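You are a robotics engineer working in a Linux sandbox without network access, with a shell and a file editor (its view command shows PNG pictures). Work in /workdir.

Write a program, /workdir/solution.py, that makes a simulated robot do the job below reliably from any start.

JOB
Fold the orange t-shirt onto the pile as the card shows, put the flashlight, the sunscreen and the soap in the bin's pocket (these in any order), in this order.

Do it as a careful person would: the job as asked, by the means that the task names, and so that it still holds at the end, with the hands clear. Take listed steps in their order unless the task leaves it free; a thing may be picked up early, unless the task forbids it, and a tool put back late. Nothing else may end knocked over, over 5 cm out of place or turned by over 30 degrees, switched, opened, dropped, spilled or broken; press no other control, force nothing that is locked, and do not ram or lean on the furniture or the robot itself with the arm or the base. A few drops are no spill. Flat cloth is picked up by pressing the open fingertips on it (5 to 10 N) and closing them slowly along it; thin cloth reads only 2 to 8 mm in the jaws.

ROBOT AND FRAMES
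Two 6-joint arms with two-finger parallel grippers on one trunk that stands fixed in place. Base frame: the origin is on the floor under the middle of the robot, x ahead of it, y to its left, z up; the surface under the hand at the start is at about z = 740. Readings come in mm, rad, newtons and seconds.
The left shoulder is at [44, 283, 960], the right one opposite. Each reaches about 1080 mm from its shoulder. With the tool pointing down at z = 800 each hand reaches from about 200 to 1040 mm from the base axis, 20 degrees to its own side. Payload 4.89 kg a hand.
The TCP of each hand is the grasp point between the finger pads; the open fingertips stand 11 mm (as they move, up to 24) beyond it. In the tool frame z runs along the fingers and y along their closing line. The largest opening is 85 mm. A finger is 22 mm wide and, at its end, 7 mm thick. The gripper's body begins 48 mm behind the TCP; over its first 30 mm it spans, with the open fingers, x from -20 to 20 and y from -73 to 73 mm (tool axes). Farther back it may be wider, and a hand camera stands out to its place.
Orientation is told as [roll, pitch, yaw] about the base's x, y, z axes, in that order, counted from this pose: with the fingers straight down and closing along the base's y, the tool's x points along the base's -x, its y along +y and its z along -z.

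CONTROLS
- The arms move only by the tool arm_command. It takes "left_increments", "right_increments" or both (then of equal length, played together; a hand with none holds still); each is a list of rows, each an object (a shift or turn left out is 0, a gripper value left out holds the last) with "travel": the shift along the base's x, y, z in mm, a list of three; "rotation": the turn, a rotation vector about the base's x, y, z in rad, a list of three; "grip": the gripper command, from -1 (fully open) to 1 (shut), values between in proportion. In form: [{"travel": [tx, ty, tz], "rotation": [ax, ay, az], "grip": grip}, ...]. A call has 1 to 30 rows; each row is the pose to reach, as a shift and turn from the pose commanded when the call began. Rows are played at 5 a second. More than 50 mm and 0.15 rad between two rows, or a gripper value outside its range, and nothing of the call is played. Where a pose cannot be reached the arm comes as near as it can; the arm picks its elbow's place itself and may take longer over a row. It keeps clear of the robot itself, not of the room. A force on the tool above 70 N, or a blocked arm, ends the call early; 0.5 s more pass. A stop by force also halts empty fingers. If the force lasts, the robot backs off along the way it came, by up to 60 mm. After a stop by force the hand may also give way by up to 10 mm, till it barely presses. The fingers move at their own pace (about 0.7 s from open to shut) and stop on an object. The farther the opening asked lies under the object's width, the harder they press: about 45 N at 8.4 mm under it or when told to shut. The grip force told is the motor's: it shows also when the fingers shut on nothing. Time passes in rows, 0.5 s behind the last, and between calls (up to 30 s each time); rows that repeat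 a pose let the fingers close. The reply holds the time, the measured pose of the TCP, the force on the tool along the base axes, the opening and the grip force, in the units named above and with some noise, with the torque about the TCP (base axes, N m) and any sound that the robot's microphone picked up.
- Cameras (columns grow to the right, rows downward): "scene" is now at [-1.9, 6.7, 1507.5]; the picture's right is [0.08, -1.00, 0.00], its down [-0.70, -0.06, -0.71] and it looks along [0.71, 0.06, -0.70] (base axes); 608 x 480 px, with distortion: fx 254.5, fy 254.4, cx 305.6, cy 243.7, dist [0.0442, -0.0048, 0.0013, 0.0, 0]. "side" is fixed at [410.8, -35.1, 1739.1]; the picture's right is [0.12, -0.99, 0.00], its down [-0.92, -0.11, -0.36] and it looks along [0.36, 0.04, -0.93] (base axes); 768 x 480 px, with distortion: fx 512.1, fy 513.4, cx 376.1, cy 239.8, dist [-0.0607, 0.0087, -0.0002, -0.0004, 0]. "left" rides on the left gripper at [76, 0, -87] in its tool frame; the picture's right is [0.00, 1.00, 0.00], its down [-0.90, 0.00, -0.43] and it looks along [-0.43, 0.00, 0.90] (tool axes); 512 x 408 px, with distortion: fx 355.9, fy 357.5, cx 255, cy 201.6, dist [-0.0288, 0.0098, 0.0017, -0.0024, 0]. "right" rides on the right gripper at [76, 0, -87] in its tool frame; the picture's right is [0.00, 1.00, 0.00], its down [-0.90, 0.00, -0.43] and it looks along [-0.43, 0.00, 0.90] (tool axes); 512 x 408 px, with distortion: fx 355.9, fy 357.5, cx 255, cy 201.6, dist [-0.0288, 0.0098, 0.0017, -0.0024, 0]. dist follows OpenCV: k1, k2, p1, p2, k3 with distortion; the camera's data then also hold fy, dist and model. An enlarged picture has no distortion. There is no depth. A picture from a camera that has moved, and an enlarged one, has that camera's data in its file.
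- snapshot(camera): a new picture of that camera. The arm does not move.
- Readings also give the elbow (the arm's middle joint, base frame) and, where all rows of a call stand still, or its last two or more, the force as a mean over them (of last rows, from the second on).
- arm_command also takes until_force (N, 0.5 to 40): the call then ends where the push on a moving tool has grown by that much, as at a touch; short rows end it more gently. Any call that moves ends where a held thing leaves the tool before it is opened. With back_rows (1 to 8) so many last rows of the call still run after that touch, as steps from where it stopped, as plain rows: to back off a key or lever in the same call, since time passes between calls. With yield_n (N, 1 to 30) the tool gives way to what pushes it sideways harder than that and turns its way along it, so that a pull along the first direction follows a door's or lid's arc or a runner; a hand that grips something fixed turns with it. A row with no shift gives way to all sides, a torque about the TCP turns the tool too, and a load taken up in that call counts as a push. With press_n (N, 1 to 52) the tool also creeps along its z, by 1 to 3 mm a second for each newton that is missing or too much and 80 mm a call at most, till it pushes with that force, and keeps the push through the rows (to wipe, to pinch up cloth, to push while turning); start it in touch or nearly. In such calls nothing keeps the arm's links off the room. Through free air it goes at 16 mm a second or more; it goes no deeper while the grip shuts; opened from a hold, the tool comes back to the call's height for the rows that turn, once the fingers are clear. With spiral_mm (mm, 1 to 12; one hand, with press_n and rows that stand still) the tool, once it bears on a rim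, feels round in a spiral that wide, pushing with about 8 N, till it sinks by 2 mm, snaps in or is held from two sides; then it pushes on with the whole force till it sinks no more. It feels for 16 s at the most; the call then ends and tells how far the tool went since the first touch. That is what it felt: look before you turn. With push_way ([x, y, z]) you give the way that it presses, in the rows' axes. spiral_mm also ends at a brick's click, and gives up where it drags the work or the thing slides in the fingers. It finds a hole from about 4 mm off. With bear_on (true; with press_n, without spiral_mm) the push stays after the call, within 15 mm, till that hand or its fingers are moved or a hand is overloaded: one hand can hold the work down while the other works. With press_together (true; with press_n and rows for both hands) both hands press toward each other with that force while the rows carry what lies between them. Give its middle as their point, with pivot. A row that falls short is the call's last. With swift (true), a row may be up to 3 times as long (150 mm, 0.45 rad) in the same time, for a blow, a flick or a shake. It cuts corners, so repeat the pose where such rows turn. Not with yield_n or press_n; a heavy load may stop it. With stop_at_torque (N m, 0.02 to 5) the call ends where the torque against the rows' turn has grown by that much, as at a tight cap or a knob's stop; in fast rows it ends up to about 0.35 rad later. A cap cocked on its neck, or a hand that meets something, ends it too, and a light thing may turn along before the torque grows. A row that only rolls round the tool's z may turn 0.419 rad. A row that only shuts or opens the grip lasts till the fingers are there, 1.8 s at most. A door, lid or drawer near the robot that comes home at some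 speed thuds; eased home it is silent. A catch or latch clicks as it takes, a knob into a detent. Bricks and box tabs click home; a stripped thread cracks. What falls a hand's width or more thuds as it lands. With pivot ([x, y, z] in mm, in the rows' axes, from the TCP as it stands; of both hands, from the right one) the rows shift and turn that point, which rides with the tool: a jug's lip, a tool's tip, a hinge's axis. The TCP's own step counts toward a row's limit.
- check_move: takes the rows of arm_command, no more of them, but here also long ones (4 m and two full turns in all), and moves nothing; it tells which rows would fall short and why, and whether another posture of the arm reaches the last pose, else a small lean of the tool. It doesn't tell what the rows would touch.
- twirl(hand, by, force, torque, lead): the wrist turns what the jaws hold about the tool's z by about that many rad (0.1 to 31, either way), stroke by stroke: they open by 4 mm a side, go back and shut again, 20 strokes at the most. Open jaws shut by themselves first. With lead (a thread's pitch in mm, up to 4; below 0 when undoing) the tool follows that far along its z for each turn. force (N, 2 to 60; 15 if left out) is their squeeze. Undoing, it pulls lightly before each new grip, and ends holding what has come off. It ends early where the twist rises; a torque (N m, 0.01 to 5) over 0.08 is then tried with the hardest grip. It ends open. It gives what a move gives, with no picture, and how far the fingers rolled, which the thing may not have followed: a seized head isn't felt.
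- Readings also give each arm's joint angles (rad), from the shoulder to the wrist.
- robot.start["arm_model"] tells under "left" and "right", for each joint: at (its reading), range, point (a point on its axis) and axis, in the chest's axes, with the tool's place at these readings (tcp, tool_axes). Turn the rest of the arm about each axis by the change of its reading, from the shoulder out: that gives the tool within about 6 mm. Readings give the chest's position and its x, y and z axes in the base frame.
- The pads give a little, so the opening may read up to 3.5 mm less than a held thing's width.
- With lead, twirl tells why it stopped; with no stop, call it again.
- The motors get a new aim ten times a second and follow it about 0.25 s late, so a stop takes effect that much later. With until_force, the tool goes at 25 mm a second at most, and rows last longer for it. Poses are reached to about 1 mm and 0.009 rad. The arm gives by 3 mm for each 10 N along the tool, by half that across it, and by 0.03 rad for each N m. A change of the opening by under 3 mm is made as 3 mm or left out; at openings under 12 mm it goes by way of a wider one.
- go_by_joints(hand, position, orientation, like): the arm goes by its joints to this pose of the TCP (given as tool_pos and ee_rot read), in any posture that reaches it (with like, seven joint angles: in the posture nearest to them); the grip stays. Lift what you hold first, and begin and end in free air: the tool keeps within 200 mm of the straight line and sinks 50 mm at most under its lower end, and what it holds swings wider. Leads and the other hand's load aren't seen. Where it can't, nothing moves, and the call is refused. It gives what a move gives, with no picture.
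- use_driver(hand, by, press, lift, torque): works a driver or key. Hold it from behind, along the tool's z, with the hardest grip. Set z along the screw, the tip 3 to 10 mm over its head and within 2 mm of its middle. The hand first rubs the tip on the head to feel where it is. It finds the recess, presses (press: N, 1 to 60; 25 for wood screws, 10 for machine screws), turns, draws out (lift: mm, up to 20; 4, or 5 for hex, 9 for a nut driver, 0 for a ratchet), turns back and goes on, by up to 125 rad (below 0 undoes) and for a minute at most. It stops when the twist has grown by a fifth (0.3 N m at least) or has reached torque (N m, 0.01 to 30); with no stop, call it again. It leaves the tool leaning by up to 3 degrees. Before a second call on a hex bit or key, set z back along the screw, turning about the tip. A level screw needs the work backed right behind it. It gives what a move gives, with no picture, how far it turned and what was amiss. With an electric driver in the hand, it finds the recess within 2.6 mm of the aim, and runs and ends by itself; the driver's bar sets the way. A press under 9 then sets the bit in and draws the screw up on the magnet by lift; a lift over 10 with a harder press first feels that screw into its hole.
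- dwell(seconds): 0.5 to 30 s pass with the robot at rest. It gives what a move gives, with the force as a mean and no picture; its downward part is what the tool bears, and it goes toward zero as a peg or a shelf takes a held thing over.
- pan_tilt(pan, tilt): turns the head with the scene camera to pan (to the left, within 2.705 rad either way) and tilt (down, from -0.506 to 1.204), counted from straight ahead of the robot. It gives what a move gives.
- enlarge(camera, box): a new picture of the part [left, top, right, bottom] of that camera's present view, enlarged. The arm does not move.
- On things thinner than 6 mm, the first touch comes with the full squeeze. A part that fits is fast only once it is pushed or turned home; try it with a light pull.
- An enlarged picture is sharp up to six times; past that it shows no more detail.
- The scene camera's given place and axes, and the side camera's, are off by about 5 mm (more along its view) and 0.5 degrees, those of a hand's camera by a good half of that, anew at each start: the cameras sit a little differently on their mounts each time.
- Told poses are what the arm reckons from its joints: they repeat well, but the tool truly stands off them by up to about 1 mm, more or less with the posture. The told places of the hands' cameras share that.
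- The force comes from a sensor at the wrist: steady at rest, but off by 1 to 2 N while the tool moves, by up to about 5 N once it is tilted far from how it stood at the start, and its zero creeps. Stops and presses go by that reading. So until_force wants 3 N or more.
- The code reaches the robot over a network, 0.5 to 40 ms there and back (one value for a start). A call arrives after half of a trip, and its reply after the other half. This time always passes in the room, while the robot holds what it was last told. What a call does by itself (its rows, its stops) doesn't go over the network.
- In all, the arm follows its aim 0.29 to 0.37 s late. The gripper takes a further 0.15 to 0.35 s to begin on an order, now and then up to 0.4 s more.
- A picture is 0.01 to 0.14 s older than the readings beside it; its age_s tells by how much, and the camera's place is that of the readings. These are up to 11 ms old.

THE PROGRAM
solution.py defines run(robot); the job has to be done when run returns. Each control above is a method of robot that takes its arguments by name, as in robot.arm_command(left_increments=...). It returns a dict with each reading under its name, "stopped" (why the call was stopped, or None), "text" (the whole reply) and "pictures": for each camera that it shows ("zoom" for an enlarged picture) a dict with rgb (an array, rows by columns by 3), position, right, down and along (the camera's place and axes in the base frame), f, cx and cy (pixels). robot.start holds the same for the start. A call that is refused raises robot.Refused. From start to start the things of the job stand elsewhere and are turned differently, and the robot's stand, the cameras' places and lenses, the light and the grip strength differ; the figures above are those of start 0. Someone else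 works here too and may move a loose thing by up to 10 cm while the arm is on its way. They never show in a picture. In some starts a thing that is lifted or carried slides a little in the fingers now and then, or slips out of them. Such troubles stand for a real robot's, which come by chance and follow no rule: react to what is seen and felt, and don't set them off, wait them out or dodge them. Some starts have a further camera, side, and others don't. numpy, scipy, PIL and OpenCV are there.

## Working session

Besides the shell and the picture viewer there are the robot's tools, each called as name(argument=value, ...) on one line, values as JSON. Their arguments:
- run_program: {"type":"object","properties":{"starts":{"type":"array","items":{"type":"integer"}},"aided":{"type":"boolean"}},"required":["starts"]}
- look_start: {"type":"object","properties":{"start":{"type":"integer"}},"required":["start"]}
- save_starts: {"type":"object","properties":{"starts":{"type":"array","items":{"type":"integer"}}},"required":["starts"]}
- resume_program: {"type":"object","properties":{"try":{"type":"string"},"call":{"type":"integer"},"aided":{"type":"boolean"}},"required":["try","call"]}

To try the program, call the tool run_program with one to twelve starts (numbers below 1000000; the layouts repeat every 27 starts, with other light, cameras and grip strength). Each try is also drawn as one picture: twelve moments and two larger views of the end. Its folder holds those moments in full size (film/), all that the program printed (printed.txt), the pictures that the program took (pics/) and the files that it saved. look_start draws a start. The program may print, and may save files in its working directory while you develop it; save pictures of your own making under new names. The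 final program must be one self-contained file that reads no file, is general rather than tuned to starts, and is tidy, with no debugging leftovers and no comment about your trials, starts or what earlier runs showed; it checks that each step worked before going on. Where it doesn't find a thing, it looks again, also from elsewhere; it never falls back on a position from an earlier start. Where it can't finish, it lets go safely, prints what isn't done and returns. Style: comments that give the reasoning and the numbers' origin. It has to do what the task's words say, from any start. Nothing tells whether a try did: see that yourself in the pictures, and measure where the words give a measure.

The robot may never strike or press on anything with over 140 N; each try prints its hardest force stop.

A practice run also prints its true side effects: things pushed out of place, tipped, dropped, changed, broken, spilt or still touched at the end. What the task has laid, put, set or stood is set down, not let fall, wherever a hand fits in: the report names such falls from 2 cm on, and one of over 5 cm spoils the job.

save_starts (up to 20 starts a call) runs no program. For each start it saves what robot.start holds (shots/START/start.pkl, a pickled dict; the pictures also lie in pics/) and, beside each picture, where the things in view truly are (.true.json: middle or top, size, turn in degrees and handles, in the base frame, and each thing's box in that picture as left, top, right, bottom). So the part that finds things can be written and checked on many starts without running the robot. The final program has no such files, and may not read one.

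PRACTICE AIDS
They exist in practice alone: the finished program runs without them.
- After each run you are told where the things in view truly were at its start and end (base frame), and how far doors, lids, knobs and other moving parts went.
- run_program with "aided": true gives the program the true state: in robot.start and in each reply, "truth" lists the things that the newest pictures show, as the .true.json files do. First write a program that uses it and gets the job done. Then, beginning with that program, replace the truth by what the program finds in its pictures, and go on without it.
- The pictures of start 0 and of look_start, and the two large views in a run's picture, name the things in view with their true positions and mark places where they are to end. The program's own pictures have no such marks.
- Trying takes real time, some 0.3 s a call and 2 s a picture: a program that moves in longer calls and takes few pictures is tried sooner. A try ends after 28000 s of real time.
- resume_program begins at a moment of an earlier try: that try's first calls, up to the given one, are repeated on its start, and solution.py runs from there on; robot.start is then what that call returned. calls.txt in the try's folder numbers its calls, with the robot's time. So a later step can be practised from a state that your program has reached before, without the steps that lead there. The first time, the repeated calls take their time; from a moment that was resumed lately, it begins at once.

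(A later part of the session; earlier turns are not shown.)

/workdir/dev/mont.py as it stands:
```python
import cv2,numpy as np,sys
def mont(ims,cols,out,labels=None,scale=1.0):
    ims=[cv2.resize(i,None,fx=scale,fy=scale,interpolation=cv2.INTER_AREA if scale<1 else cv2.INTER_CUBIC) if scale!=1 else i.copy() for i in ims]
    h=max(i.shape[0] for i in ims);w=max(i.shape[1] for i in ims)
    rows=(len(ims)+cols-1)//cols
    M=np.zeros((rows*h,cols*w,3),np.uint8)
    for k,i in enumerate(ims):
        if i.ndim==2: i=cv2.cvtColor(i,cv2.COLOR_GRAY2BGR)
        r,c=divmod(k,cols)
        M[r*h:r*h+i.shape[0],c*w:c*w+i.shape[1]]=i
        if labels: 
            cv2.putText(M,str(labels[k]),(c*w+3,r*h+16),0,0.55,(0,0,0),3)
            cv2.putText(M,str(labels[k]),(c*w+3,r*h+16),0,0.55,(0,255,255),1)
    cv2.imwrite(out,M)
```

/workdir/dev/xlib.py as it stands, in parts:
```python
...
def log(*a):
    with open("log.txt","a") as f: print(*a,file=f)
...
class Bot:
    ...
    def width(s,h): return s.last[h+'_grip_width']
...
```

View /workdir/view/o.png

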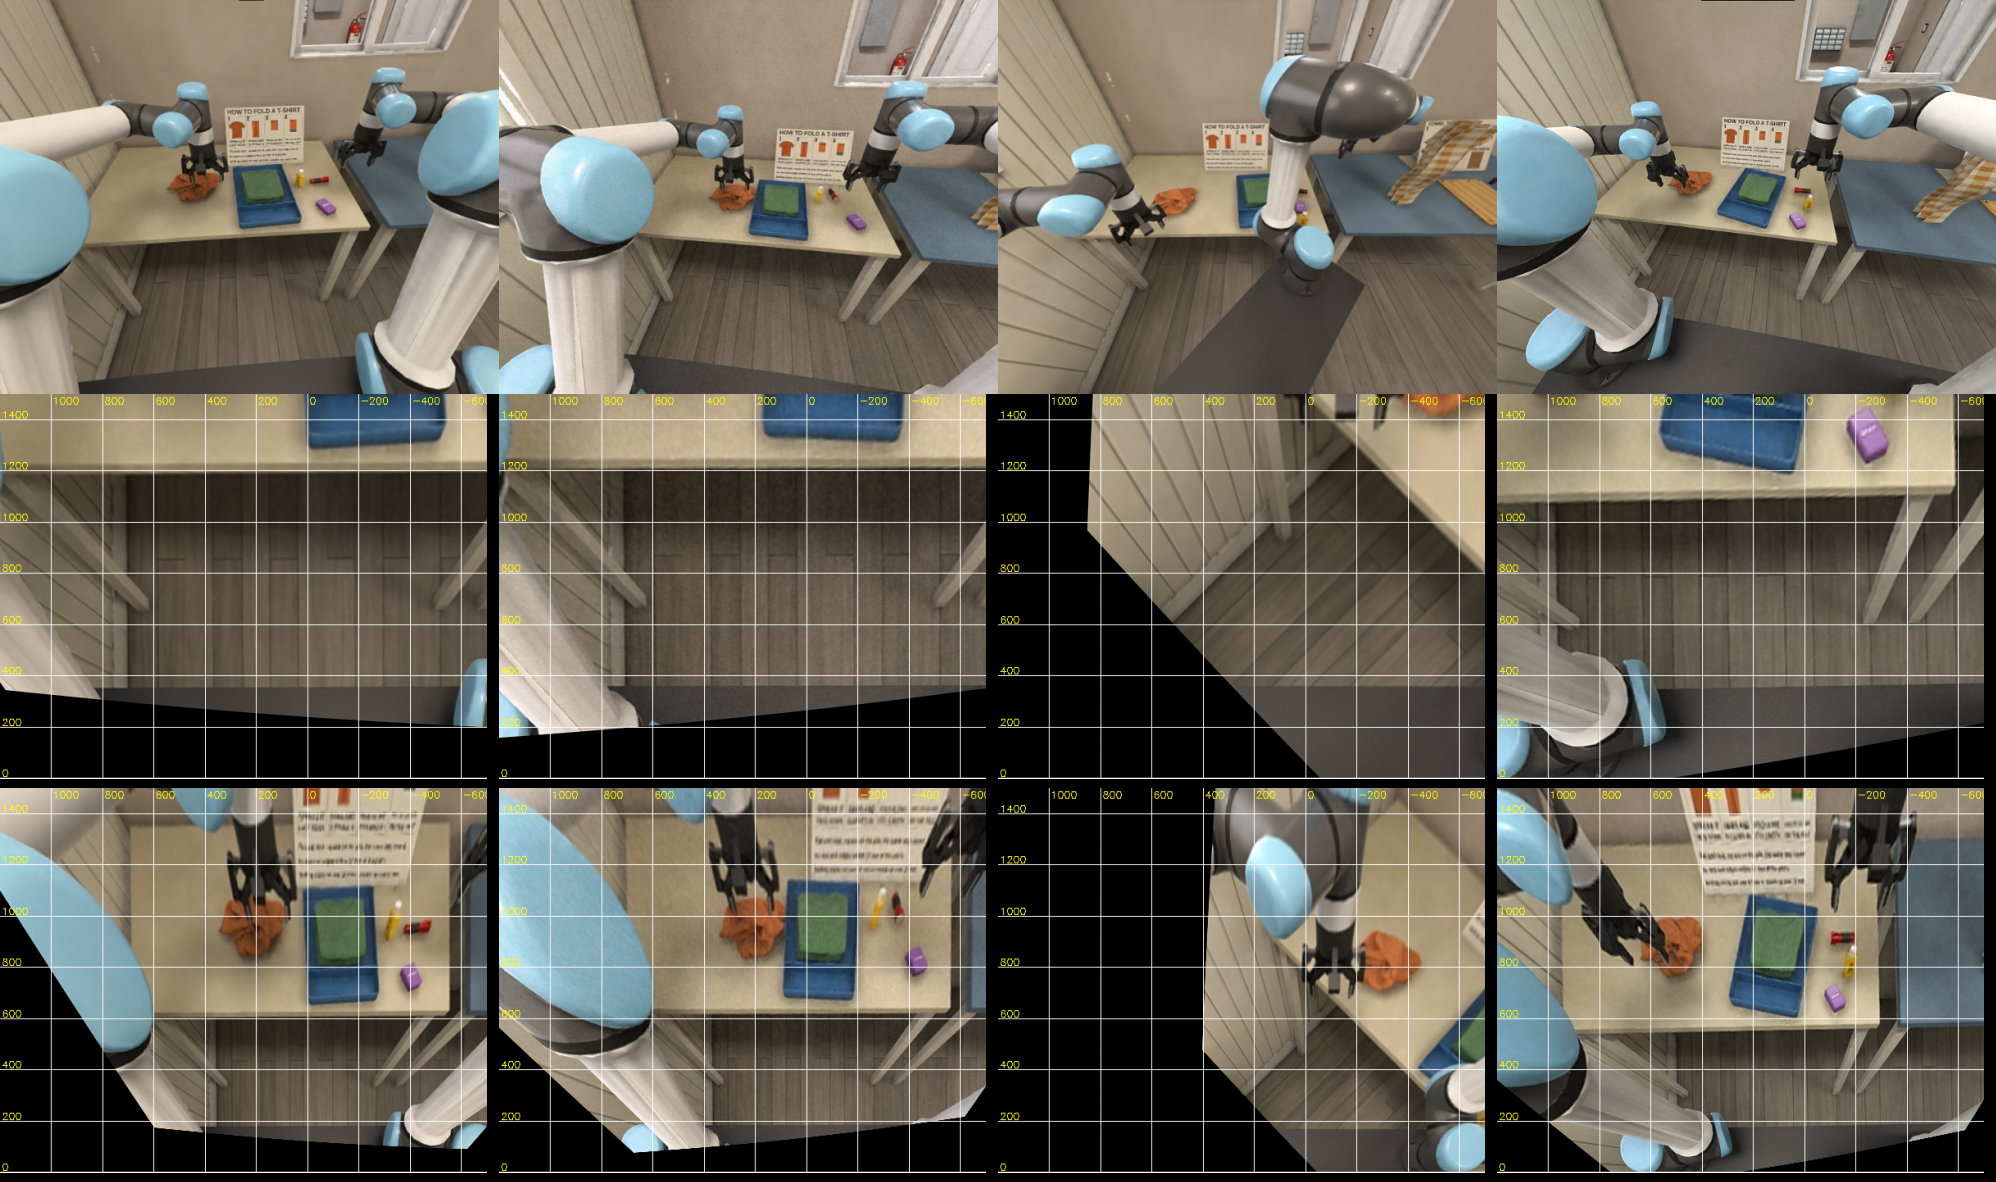

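```bash
cd /workdir; cat > dev/p1_base.py <<'E'
import numpy as np
import cv2
from scipy import ndimage, optimize
from scipy.spatial.transform import Rotation

HANDS = ("left", "right")
OTHER = {"left": "right", "right": "left"}
SIDE = {"left": 1.0, "right": -1.0}


class Trouble(Exception):
    """A step did not work out; the caller may try it anew."""


def vec(*v):
    return np.array(v, float)


def unit(v):
    v = np.asarray(v, float)
    return v / max(np.linalg.norm(v), 1e-9)


def heading(a):
    return vec(np.cos(a), np.sin(a))


def angle(v):
    return float(np.arctan2(v[1], v[0]))


def perp(v):
    return vec(-v[1], v[0])


def wrap(a, period=2 * np.pi):
    return (a + period / 2) % period - period / 2


def dist(a, b):
    return float(np.linalg.norm(np.asarray(a, float) - b))


def turn2(a):
    return np.array([[np.cos(a), -np.sin(a)], [np.sin(a), np.cos(a)]])


def turn3(a):
    return Rotation.from_rotvec([0, 0, a]).as_matrix()


# ----------------------------------------------------------------------------------------------
# Arms. All places are in the table's frame: x from its front edge inward, y to the left, z up
# from its top.
# ----------------------------------------------------------------------------------------------

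TOOL_DOWN = np.diag([-1.0, 1.0, -1.0])
TIP = 24.0            # the shut fingertips stand this far beyond the TCP


def tip_length(opening):
    """The fingertips swing on 57 mm links: 24 mm beyond the TCP when shut, 11 mm when open."""
    return TIP - 57.0 + np.sqrt(57.0 ** 2 - (opening / 2 - 6.0) ** 2)


class Pose:
    """Where the shut fingertips are, the yaw of the hand, and its lean: a level vector towards
    where the fingers point, as long as their angle from the vertical. At yaw 0 the jaws close
    along y and the camera is on the -x side."""

    def __init__(self, at, yaw=0.0, lean=(0.0, 0.0)):
        self.at, self.yaw, self.lean = np.array(at, float), float(yaw), np.array(lean, float)

    @property
    def axes(self):
        return Rotation.from_rotvec([self.lean[1], -self.lean[0], 0]).as_matrix() @ turn3(self.yaw) @ TOOL_DOWN

    @property
    def tcp(self):
        return self.at - TIP * self.axes[:, 2]

    def moved(self, dx=0.0, dy=0.0, dz=0.0):
        return Pose(self.at + (dx, dy, dz), self.yaw, self.lean)

    def to(self, xy=None, z=None):
        return Pose([*(self.at[:2] if xy is None else xy[:2]), self.at[2] if z is None else z], self.yaw, self.lean)

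    def towards(self, other, s):
        return Pose(self.at + s * (other.at - self.at), self.yaw + s * (other.yaw - self.yaw),
                    self.lean + s * (other.lean - self.lean))

    @staticmethod
    def of(tcp, axes, near_yaw):
        z = axes[:, 2]
        lean = unit(z[:2]) * np.arccos(np.clip(-z[2], -1, 1))
        upright = Rotation.from_rotvec([-lean[1], lean[0], 0]).as_matrix() @ axes @ TOOL_DOWN
        return Pose(tcp + TIP * z, near_yaw + wrap(angle(upright[:, 0]) - near_yaw), lean)


class Arms:
    """Moves the hands along lists of poses and knows what they can reach."""

    # From robot.start["arm_model"]: upper arm plus forearm 817 mm, the wrist 134 mm to the inner
    # side and 100 mm on, the TCP 242 mm from the wrist, the last joint within 3.05 rad.
    STRETCH, OFFSET, WRIST, TOOL, ROLL = 803.0, 134.0, 100.0, 242.0, 2.9

    def __init__(self, robot):
        self.robot = robot
        self.reply = robot.start
        self.origin, self.yaw = vec(0, 0, 740), 0.0
        self.wall = np.inf
        self.aim = {}
        self.set_frame(self.origin, 0.0)

    def set_frame(self, origin, yaw):
        self.origin, self.yaw, self.turn = np.array(origin, float), yaw, turn3(yaw)
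        chest = np.array(self.robot.start["chest position"])
        self.foot = {h: self.from_base(chest + self.robot.start["arm_model"][h]["point"][0]) for h in HANDS}
        for hand in HANDS:
            self.aim[hand] = self.measured(hand)

    def from_base(self, p):
        return self.turn.T @ (np.asarray(p, float) - self.origin)

    def to_base(self, p):
        return self.turn @ np.asarray(p, float) + self.origin

    def measured(self, hand):
        axes = self.turn.T @ Rotation.from_euler("xyz", self.reply[hand + "_ee_rot"]).as_matrix() @ TOOL_DOWN
        tcp = self.from_base(self.reply[hand + "_tool_pos"])
        return Pose.of(tcp, axes, self.arm_plane(hand, tcp - self.TOOL * axes[:, 2]))

    def force(self, hand):
        return self.turn.T @ np.array(self.reply[hand + "_force"])

    def opening(self, hand):
        return self.reply[hand + "_grip_width"]

    def arm_plane(self, hand, wrist):
        """The heading of the upright plane in which the arm bends."""
        rel = (wrist - self.foot[hand])[:2]
        return angle(rel) + SIDE[hand] * np.arcsin(min(1.0, self.OFFSET / np.linalg.norm(rel)))

    def can(self, hand, pose):
        """Whether the arm reaches the pose, with its forearm clear of the wall on the left."""
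        axes = pose.axes
        wrist = pose.tcp - self.TOOL * axes[:, 2]
        plane = self.arm_plane(hand, wrist)
        across = vec(-np.sin(plane), np.cos(plane), 0)
        link = unit(np.cross(axes[:, 2], across))
        end = wrist - self.WRIST * link + SIDE[hand] * self.OFFSET * across
        span = np.linalg.norm(end - self.foot[hand])
        housing = 85.0    # radius of the wrist's housings, with 20 mm to spare
        return (230 < span < self.STRETCH and abs(pose.yaw - plane) < self.ROLL
                and max(end[1], wrist[1], pose.at[1] + 20) + housing < self.wall and abs(axes[:, 2] @ across) < 0.9)

    def leaning(self, hand, at, yaw, most=1.2):
        """The pose at this place that leans least, or None if there is none."""
        out = angle(np.asarray(at[:2]) - self.foot[hand][:2])
        for tilt in np.arange(0, most + 0.01, 0.05):
            for off in (0, 0.4, -0.4, 0.8, -0.8, 1.2, -1.2) if tilt else (0,):
                pose = Pose(at, yaw, tilt * heading(out + off))
                if self.can(hand, pose):
                    return pose
        return None

    def nearest(self, hand, at, yaw, most=1.2):
        """As leaning, but a place out of reach is drawn in towards the arm."""
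        at = np.array(at, float)
        for _ in range(40):
            pose = self.leaning(hand, at, yaw, most)
            if pose:
                return pose
            at[:2] += 12 * unit(self.foot[hand][:2] - at[:2])
        raise Trouble("the %s arm cannot reach %s" % (hand, at.round()))

    def call(self, name, **args):
        reply = getattr(self.robot, name)(**args)
        if "left_tool_pos" in reply:
            self.reply = reply
        return reply

    def play(self, rows, **options):
        """rows: hand -> list of (pose, opening or None), one for each fifth of a second."""
        for first in range(0, len(next(iter(rows.values()))), 30):
            args = {}
            for hand, steps in rows.items():
                start, out = self.aim[hand], []
                for pose, opening in steps[first:first + 30]:
                    row = {"travel": (self.turn @ (pose.tcp - start.tcp)).tolist(),
                           "rotation": (self.turn @ Rotation.from_matrix(pose.axes @ start.axes.T).as_rotvec()).tolist()}
                    if opening is not None:
                        row["grip"] = float(np.clip(1 - opening / 42.5, -1, 1))
                    out.append(row)
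                args[hand + "_increments"] = out
            stopped = self.call("arm_command", **args, **options)["stopped"]
            # Rows count from the commanded pose, which is not told: carry it along, and take the
            # reading instead after a stop, a shortfall, or for a hand at rest and free.
            for hand in HANDS:
                now = self.measured(hand)
                if hand in rows:
                    self.aim[hand] = rows[hand][first:first + 30][-1][0]
                    if stopped or dist(now.at, self.aim[hand].at) > 25:
                        self.aim[hand] = now
                elif np.linalg.norm(self.force(hand)) < 2:
                    self.aim[hand] = now
            if stopped:
                return stopped
        return None

    def move(self, paths, speed=225.0, **options):
        """paths: hand -> waypoints, each a pose or (pose, opening[, speed]); the waypoints of two
        hands are passed together. Speeds are in mm/s. Returns why it was stopped, if it was."""
        last = {h: self.aim[h] for h in paths}
        rows = {h: [] for h in paths}
        swift = False
        for k in range(max(len(p) for p in paths.values())):
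            goal, count = {}, 1
            for hand, path in paths.items():
                point = path[min(k, len(path) - 1)]
                pose, opening, pace = (*point, speed)[:3] if isinstance(point, tuple) else (point, None, speed)
                goal[hand] = pose, opening
                spin = np.hypot(pose.yaw - last[hand].yaw, dist(pose.lean, last[hand].lean))
                # A plain row may go 50 mm and 0.15 rad, a swift one three times that.
                count = max(count, int(np.ceil((dist(pose.at, last[hand].at) + 12 * spin) / (pace / 5))),
                            int(np.ceil(spin / (0.13 if pace <= 225 else min(0.4, pace / 1500)))))
                swift = swift or pace > 225
            for hand, (pose, opening) in goal.items():
                rows[hand] += [(last[hand].towards(pose, (i + 1) / count), opening) for i in range(count)]
                last[hand] = pose
        if swift:
            options["swift"] = True
        return self.play(rows, **options)

    def go(self, hand, *path, **options):
        return self.move({hand: path}, **options)

    def picture(self, camera, box=None):
        if box is None:
            shot = self.call("snapshot", camera=camera)["pictures"][camera]
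        else:
            shot = self.call("enlarge", camera=camera, box=[int(v) for v in box])["pictures"]["zoom"]
        return View(shot, self)


class View:
    """A picture and its camera, in the table's frame."""

    def __init__(self, shot, arms):
        self.rgb = np.ascontiguousarray(shot["rgb"])
        self.position = arms.from_base(shot["position"])
        self.axes = np.array([arms.turn.T @ np.asarray(shot[k], float) for k in ("right", "down", "along")])
        self.lens = np.array([[shot["f"], 0, shot["cx"]], [0, shot.get("fy") or shot["f"], shot["cy"]], [0, 0, 1]])
        self.dist = np.zeros(5) if shot.get("dist") is None else np.asarray(shot["dist"], float)

    def project(self, points):
        x, y, z = np.moveaxis((np.asarray(points, float) - self.position) @ self.axes.T, -1, 0)
        x, y = x / np.maximum(z, 1), y / np.maximum(z, 1)
        k1, k2, p1, p2, k3 = self.dist
        r2 = np.minimum(x * x + y * y, 3.0)
        gain = 1 + r2 * (k1 + r2 * (k2 + r2 * k3))
        x, y = x * gain + 2 * p1 * x * y + p2 * (r2 + 2 * x * x), y * gain + p1 * (r2 + 2 * y * y) + 2 * p2 * x * y
        return np.stack([x, y], -1) * self.lens[[0, 1], [0, 1]] + self.lens[:2, 2]

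    def rays(self, pixels):
        flat = cv2.undistortPoints(np.asarray(pixels, float).reshape(-1, 1, 2), self.lens, self.dist)[:, 0]
        return np.column_stack([flat, np.ones(len(flat))]) @ self.axes

    def on_plane(self, pixels, z):
        rays = self.rays(pixels)
        return (self.position + rays * ((z - self.position[2]) / np.minimum(rays[:, 2:], -1e-3)))[:, :2]


class Plan:
    """A view redrawn as seen from straight above, for things at height z. Rows run along x and
    columns along y."""

    def __init__(self, view, low, high, z=0.0, step=2.0):
        self.low, self.step = np.array(low, float), step
        x, y = np.meshgrid(np.arange(low[0], high[0], step), np.arange(low[1], high[1], step), indexing="ij")
        self.xy = np.stack([x, y], -1)
        self.pixels = view.project(np.stack([x, y, np.full_like(x, z)], -1)).astype(np.float32)
        self.rgb = self.sample(view.rgb)
        self.seen = self.sample(np.full(view.rgb.shape[:2], 255, np.uint8)) == 255

    def sample(self, image):
        return cv2.remap(image, self.pixels[..., 0], self.pixels[..., 1], cv2.INTER_LINEAR)

    def at(self, image, points, order=1):
        index = (np.asarray(points, float) - self.low) / self.step
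        return ndimage.map_coordinates(image.astype(np.float32), np.moveaxis(index, -1, 0), order=order, mode="nearest")

    def outline(self, mask):
        """The outline of the mask's largest part, anticlockwise seen from above."""
        found = cv2.findContours(mask.astype(np.uint8), cv2.RETR_EXTERNAL, cv2.CHAIN_APPROX_NONE)[0]
        points = max(found, key=cv2.contourArea)[:, 0, ::-1] * self.step + self.low
        return points if cv2.contourArea(points.astype(np.float32), True) > 0 else points[::-1]


E
cat > dev/devutil.py <<'E'
import sys,os,json,pickle,glob,re
sys.path.insert(0,'/workdir/dev')
import numpy as np,cv2
from mont import mont
np.set_printoptions(precision=1,suppress=True,linewidth=170)
def load_code(*parts):
    ns={}
    for p in parts: exec(compile(open(f'/workdir/dev/{p}.py').read(),p,'exec'),ns)
    return ns
def load_shot(png):
    p=json.load(open(png[:-4]+'.json')); p['rgb']=cv2.imread(png)[:,:,::-1].copy(); return p
class FakeRobot:
    def __init__(s,i): s.start=pickle.load(open(f'/workdir/shots/{i}/start.pkl','rb'))
def truth(i):
    T={}
    for f in glob.glob(f'/workdir/shots/{i}/pics/*.true.json'):
        for t in json.load(open(f))['things']: T[t['name']]=t
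    return T
def show(plan_img):
    "plan image (rows x, cols y) -> upright BGR"
    im=plan_img[::-1,::-1]
    return np.ascontiguousarray(im[:,:,::-1] if im.ndim==3 else im)
def px(plan,p):
    i=(np.asarray(p)[...,:2]-plan.low)/plan.step
    return np.stack([plan.rgb.shape[1]-1-i[...,1],plan.rgb.shape[0]-1-i[...,0]],-1).round().astype(np.int32)
E
python3 - <<'E'
import sys; sys.path.insert(0,'dev')
from devutil import *
globals().update(load_code('p1_base'))
# colour statistics (log ratios) of the things, by camera
rows={k:[] for k in ['table','shirt','pile','pocket','soap','floor']}
for i in range(27):
    r=FakeRobot(i); A=Arms(r); T=truth(i)
    for c in ['scene','side','left','right']:
        v=View(r.start['pictures'][c],A)
        pk=np.array(T["bin's pocket"]['top'],float); d=-heading(np.radians(T["bin's pocket"]['yaw']))
        P={'shirt':np.array(T['orange t-shirt']['centre'])+[0,0,25],'pile':pk+[*(200*d),42],'pocket':pk,'soap':np.array(T['soap']['centre'])+[0,0,14],'table':pk+[*(200*perp(d)),0]}
        for k,p in P.items():
            u=v.project(A.from_base(p)).round().astype(int)
            if 5<u[0]<v.rgb.shape[1]-5 and 5<u[1]<v.rgb.shape[0]-5:
                col=np.median(v.rgb[u[1]-4:u[1]+5,u[0]-4:u[0]+5].reshape(-1,3),0)+4
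                rows[k].append([np.log(col[0]/col[1]),np.log(col[2]/col[1]),col.mean()])
np.set_printoptions(precision=2)
for k,v in rows.items():
    if v: print(k,len(v),np.percentile(v,[3,15,50,85,97],axis=0).T.tolist().__repr__()[:0],*np.percentile(v,[3,15,50,85,97],axis=0).T)
E
```

```text
table 82  [0.04 0.06 0.08 0.11 0.14] [-0.23 -0.21 -0.19 -0.17 -0.15] [113.05 151.77 172.17 188.62 199.05]
shirt 81  [0.13 0.53 0.56 0.6  0.64] [-0.69 -0.65 -0.55 -0.5  -0.13] [ 38.8   84.67  97.   110.33 122.  ]
pile 94  [-0.33 -0.3  -0.25  0.07  0.12] [-0.44 -0.41 -0.37 -0.1  -0.04] [ 30.09  38.63  92.33 102.33 112.52]
pocket 89  [-0.53 -0.5  -0.45 -0.4  -0.36] [0.27 0.29 0.31 0.33 0.36] [ 88.64  93.33 101.67 110.53 120.79]
soap 80  [0.2  0.24 0.35 0.44 0.48] [0.17 0.24 0.38 0.48 0.51] [123.33 135.   150.67 172.72 198.75]
```

```bash
cd /workdir; cat > dev/p2_vision.py <<'E'
# ----------------------------------------------------------------------------------------------
# Seeing
# ----------------------------------------------------------------------------------------------

TABLE_TINT = vec(0.08, -0.19)     # log(red / green) and log(blue / green) of the table top
TABLE_WIDTH = 1235.0              # its left edge stands at a wall
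BIN = vec(400.0, 265.0)           # length and width at the rim
RIM, PILE_TOP = 36.0, 46.0


class Tints:
    """Colours as log ratios to green. They hardly change with shade, and the camera's cast is
    taken out by way of the table, which then reads 0, 0."""

    def __init__(self, rgb, blur=0.8):
        light = np.log(cv2.GaussianBlur(rgb.astype(np.float32), (0, 0), blur) + 4)
        self.light = light[..., 1]
        red, blue = light[..., 0] - self.light, light[..., 2] - self.light
        top = (np.hypot(red - TABLE_TINT[0], blue - TABLE_TINT[1]) < 0.12) & (self.light > 4.4)
        cast = (np.median(red[top]), np.median(blue[top])) if top.sum() > 200 else TABLE_TINT
        self.red, self.blue = red - cast[0], blue - cast[1]
        self.table_light = np.median(self.light[top]) if top.sum() > 200 else 5.1

    # Thresholds lie about half way between the table and the thing: the shirt reads (0.48, -0.36),
    # the pile (-0.35, -0.19) and the bin (-0.53, 0.50).
    @property
    def orange(self):
        return (self.red > 0.24) & (self.blue < 0.02) & (self.red - self.blue > 0.36)

    @property
    def green(self):
        return (self.red < -0.18) & (self.blue < 0.1)

    @property
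    def bin_blue(self):
        return (self.red < -0.25) & (self.blue > 0.25)


def opened(mask, size=3):
    return cv2.morphologyEx(mask.astype(np.uint8), cv2.MORPH_OPEN, np.ones((size, size), np.uint8)) > 0


def closed(mask, size):
    disc = cv2.getStructuringElement(cv2.MORPH_ELLIPSE, (size, size))
    return cv2.morphologyEx(mask.astype(np.uint8), cv2.MORPH_CLOSE, disc) > 0


def largest(mask):
    labels, count = ndimage.label(mask)
    return labels == 1 + np.argmax(np.bincount(labels.ravel())[1:]) if count else mask


class Box:
    """A rectangle: its middle, the heading of its length, and its length and width."""

    def __init__(self, middle, yaw, size):
        self.middle, self.yaw, self.size = np.array(middle, float), float(yaw), np.array(size, float)

    @staticmethod
    def around(points, near_yaw=0.0):
        middle, size, degrees = cv2.minAreaRect(np.asarray(points, np.float32))
        yaw = near_yaw + wrap(np.radians(degrees) - near_yaw, np.pi / 2)
        return Box(middle, yaw, size if abs(np.cos(yaw - np.radians(degrees))) > 0.5 else size[::-1])

    def local(self, points):
        return (np.asarray(points, float)[..., :2] - self.middle) @ turn2(self.yaw)

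    def place(self, points):
        return self.middle + np.asarray(points, float) @ turn2(self.yaw).T

    @property
    def corners(self):
        return self.place(np.array([[-1, -1], [1, -1], [1, 1], [-1, 1]]) * self.size / 2)

    def clearance(self, points):
        """How far the points lie outside; negative inside."""
        over = np.abs(self.local(points)) - self.size / 2
        return np.linalg.norm(np.maximum(over, 0), axis=-1) + np.minimum(over.max(-1), 0)


def find_pile(view, low, high):
    """The outline of the green pile, or None."""
    plan = Plan(view, low, high, PILE_TOP)
    mask = largest(opened(plan.sample(Tints(view.rgb).green.astype(np.float32)) > 0.5, 5))
    return plan.outline(mask) if mask.sum() * plan.step ** 2 > 15000 else None


def find_bin(view, pile_middle):
    """The rim of the bin that the pile lies in, or None unless it is seen whole."""
    plan = Plan(view, pile_middle - 330, pile_middle + 330, RIM)
    tints = Tints(view.rgb)
    mask = largest(opened(plan.sample((tints.bin_blue | tints.green).astype(np.float32)) > 0.5))
    if not mask.any():
        return None
    box = Box.around(plan.outline(mask))
    return Box(box.middle, box.yaw, BIN) if np.all(np.abs(box.size - BIN) < 25) else None


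def find_edge(view, point, yaws, gaps, span):
    """A table edge: the line with a heading out of yaws, a distance out of gaps short of the point,
    where the dark floor gives way to the bright top most clearly. span is the part of the line that
    is looked at. Returns the heading across the edge, the distance and the mean step in brightness."""
    plan = Plan(view, point - 900, point + 900, 0.0, 3.0)
    tints = Tints(view.rgb)
    light = plan.sample(tints.light)
    top = plan.sample((np.hypot(tints.red, tints.blue) < 0.12).astype(np.float32))
    along = np.arange(span[0], span[1], 10.0)
    best = (0.0, 0.0, 0.0)
    for yaw in yaws:
        line = point - gaps[:, None, None] * heading(yaw) + along[:, None] * perp(heading(yaw))
        inner, outer = line + 6 * heading(yaw), line - 6 * heading(yaw)
        step = np.clip(plan.at(light, inner) - plan.at(light, outer), 0, 0.9) * plan.at(top, inner)
        score = (step * plan.at(plan.seen, outer, 0)).mean(1)
        if score.max() > best[2]:
            best = (yaw, gaps[np.argmax(score)], score.max())
    return best


E
python3 - <<'E'
import sys,time; sys.path.insert(0,'dev')
from devutil import *
globals().update(load_code('p1_base','p2_vision'))
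for i in range(30):
    r=FakeRobot(i); A=Arms(r); T=truth(i); t0=time.process_time()
    v=View(r.start['pictures']['scene'],A)
    pk=np.array(T["bin's pocket"]['top'],float); d=-heading(np.radians(T["bin's pocket"]['yaw']))
    o=find_pile(v,(-200,-1200),(1300,1200))
    c=Box.around(o).middle
    e=find_edge(v,c,angle(c)+np.radians(np.arange(-40,40,1.)),np.arange(220,450,3.),(-250,450))
    rr=find_edge(v,c,[e[0]+np.pi/2],np.arange(250,600,3.),(-250,250))
    b=find_bin(v,c)
    s=View(r.start['pictures']['side'],A)
    e2=find_edge(s,c,e[0]+np.radians(np.arange(-3,3,.5)),np.arange(220,450,3.),(-250,450))
    r2=find_edge(s,c,[e[0]+np.pi/2],np.arange(250,600,3.),(-250,250))
    l2=find_edge(s,c,[e[0]-np.pi/2],np.arange(650,1000,3.),(-250,250))
    print(i,c-(pk[:2]+201*d),np.array([np.degrees(e[0]),e[1],e[2]*10]),np.array([np.degrees(e2[0]),e2[1],e2[2]*10]),'right',rr[1],round(rr[2],2),r2[1],'left',l2[1],round(l2[2],2),'W',r2[1]+l2[1],None if b is None else (b.middle-(pk[:2]+148*d),round(np.degrees(b.yaw-angle(d)),1)),round(time.process_time()-t0,2))
E
```

```text
0 [-30.5  -4.9] [  0.4 286.    8.6] [ -0.1 268.    7. ] right 412.0 0.7 406.0 left 818.0 0.25 W 1224.0 (array([-11.2,  -4.7]), np.float64(0.2)) 0.48
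1 [-21.    0.3] [  0.2 271.    8.9] [  0.2 262.    4.6] right 433.0 0.7 424.0 left 815.0 0.4 W 1239.0 (array([-2.1,  1.5]), np.float64(0.6)) 0.45
2 [-34.3   0.8] [  0.2 286.    8.6] [  0.2 262.    6.2] right 433.0 0.57 424.0 left 818.0 0.2 W 1242.0 (array([-14.9,  -1.5]), np.float64(0.1)) 0.49
3 [-54.5   4.7] [  0.3 316.    8.8] [ -0.7 280.    4.5] right 463.0 0.61 472.0 left 0.0 0.0 W 472.0 (array([-35.6,   5.8]), np.float64(0.5)) 0.41
4 [-36.   11.5] [ -0.1 262.    8.5] [  0.4 238.    4.6] right 388.0 0.65 388.0 left 650.0 0.01 W 1038.0 (array([-15.3,  11.7]), np.float64(0.4)) 0.41
5 [-24.2   3.8] [  0.3 304.    8.7] [  0.3 298.    6.2] right 364.0 0.7 370.0 left 866.0 0.12 W 1236.0 (array([-3.5,  4.2]), np.float64(0.4)) 0.4
6 [-40.6   5.9] [ -0.6 322.    8.4] [  0.4 301.    5.8] right 337.0 0.53 340.0 left 893.0 0.1 W 1233.0 (array([-19.7,   6. ]), np.float64(-0.1)) 0.41
7 [-26.3  -1. ] [  0.4 295.    8.5] [  0.4 277.    6.5] right 478.0 0.74 463.0 left 776.0 0.28 W 1239.0 None 0.45
8 [-27.4  -7.1] [  0.3 295.    8.9] [  0.3 268.    4.4] right 439.0 0.77 439.0 left 683.0 0.02 W 1122.0 (array([-12.5,  -3.3]), np.float64(0.2)) 0.4
9 [-10.6  -4.4] [ -0.5 289.    8.2] [  0.5 289.    6.1] right 409.0 0.68 400.0 left 839.0 0.36 W 1239.0 None 0.39
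10 [-16.   28.2] [-44.7 277.    5. ] [-45.2 259.    5. ] right 349.0 0.6 334.0 left 911.0 0.29 W 1245.0 None 0.41
11 [-36.  -0.] [  0.4 301.    8.9] [  0.4 283.    3.6] right 403.0 0.69 409.0 left 0.0 0.0 W 409.0 (array([-15.8,   1.2]), np.float64(0.8)) 0.43
12 [-32.3   4.6] [  0.5 298.    8.8] [ -0.  283.    6.1] right 418.0 0.61 424.0 left 812.0 0.26 W 1236.0 (array([-12.4,   5. ]), np.float64(-0.2)) 0.49
13 [-25.2  -6.3] [  0.4 280.    8.7] [  0.4 262.    4.6] right 415.0 0.61 412.0 left 737.0 0.03 W 1149.0 None 0.42
14 [-28.8  12.9] [  1.2 283.    8.6] [  0.2 265.    6.2] right 394.0 0.64 406.0 left 839.0 0.3 W 1245.0 (array([-9.2, 12.6]), np.float64(1.7)) 0.38
15 [-33.6  -4.5] [  0.1 274.    8.9] [  0.1 244.    6.1] right 475.0 0.54 478.0 left 707.0 0.01 W 1185.0 (array([-14.2,  -3. ]), np.float64(-0.3)) 0.4
16 [-32.1   2.3] [ -0.  304.    8.8] [ -0.  292.    4.4] right 409.0 0.54 412.0 left 722.0 0.01 W 1134.0 (array([-12. ,   3.4]), np.float64(-0.4)) 0.41
17 [-35.3   0.1] [ -0.2 289.    8.3] [  0.3 274.    3.7] right 478.0 0.72 487.0 left 752.0 0.1 W 1239.0 (array([-15.3,   3.2]), np.float64(0.1)) 0.48
18 [-25.1   4.7] [ -0.1 316.    8.1] [ -0.1 301.    4.2] right 436.0 0.45 448.0 left 674.0 0.0 W 1122.0 (array([-7.7,  8. ]), np.float64(-0.2)) 0.42
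19 [-38.9 -10.8] [ -0.4 301.    8.6] [ -0.4 271.    4. ] right 436.0 0.67 427.0 left 665.0 0.02 W 1092.0 (array([-19.1,  -7.4]), np.float64(-0.1)) 0.41
20 [-41.2  -8.5] [  0.5 295.    9. ] [ -0. 265.   6.] right 406.0 0.61 403.0 left 827.0 0.06 W 1230.0 (array([-22.4,  -3.5]), np.float64(-0.3)) 0.4
21 [-45.1  -3.7] [ -0.7 307.    8.6] [ -0.2 277.    6.2] right 442.0 0.6 445.0 left 785.0 0.34 W 1230.0 (array([-26. ,  -0.3]), np.float64(-0.4)) 0.43
22 [-25.3 -13.9] [ -1.  301.    8.8] [  0.  289.    4.9] right 454.0 0.57 445.0 left 671.0 0.03 W 1116.0 (array([-7.2, -8.8]), np.float64(-0.5)) 0.46
23 [-14.8   5.3] [  0.3 319.    8.3] [ -0.2 313.    6.6] right 400.0 0.68 394.0 left 854.0 0.33 W 1248.0 None 0.39
24 [-14.7   1.1] [  0.1 334.    8.8] [  0.1 322.    6.8] right 436.0 0.55 436.0 left 800.0 0.38 W 1236.0 None 0.4
25 [-26.9  -0.5] [  0.3 277.    8.9] [ -0.2 259.    4.1] right 391.0 0.73 394.0 left 851.0 0.17 W 1245.0 (array([-6.9, -0.3]), np.float64(0.2)) 0.4
26 [-4.7 -2.5] [  0.4 280.    8.7] [ -0.1 274.    4.8] right 508.0 0.71 490.0 left 749.0 0.33 W 1239.0 None 0.4
27 [-33.1  10.6] [  0.5 286.    9. ] [ -0.  265.    4.8] right 412.0 0.54 424.0 left 815.0 0.22 W 1239.0 (array([-13.8,  11. ]), np.float64(0.7)) 0.45
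28 [-22.8   0.6] [  0.2 277.    8.9] [  0.2 253.    5.6] right 439.0 0.72 439.0 left 803.0 0.29 W 1242.0 None 0.4
29 [-23.8   0.5] [  0.3 289.    9. ] [  0.3 277.    5.2] right 430.0 0.7 433.0 left 806.0 0.25 W 1239.0 None 0.4
```

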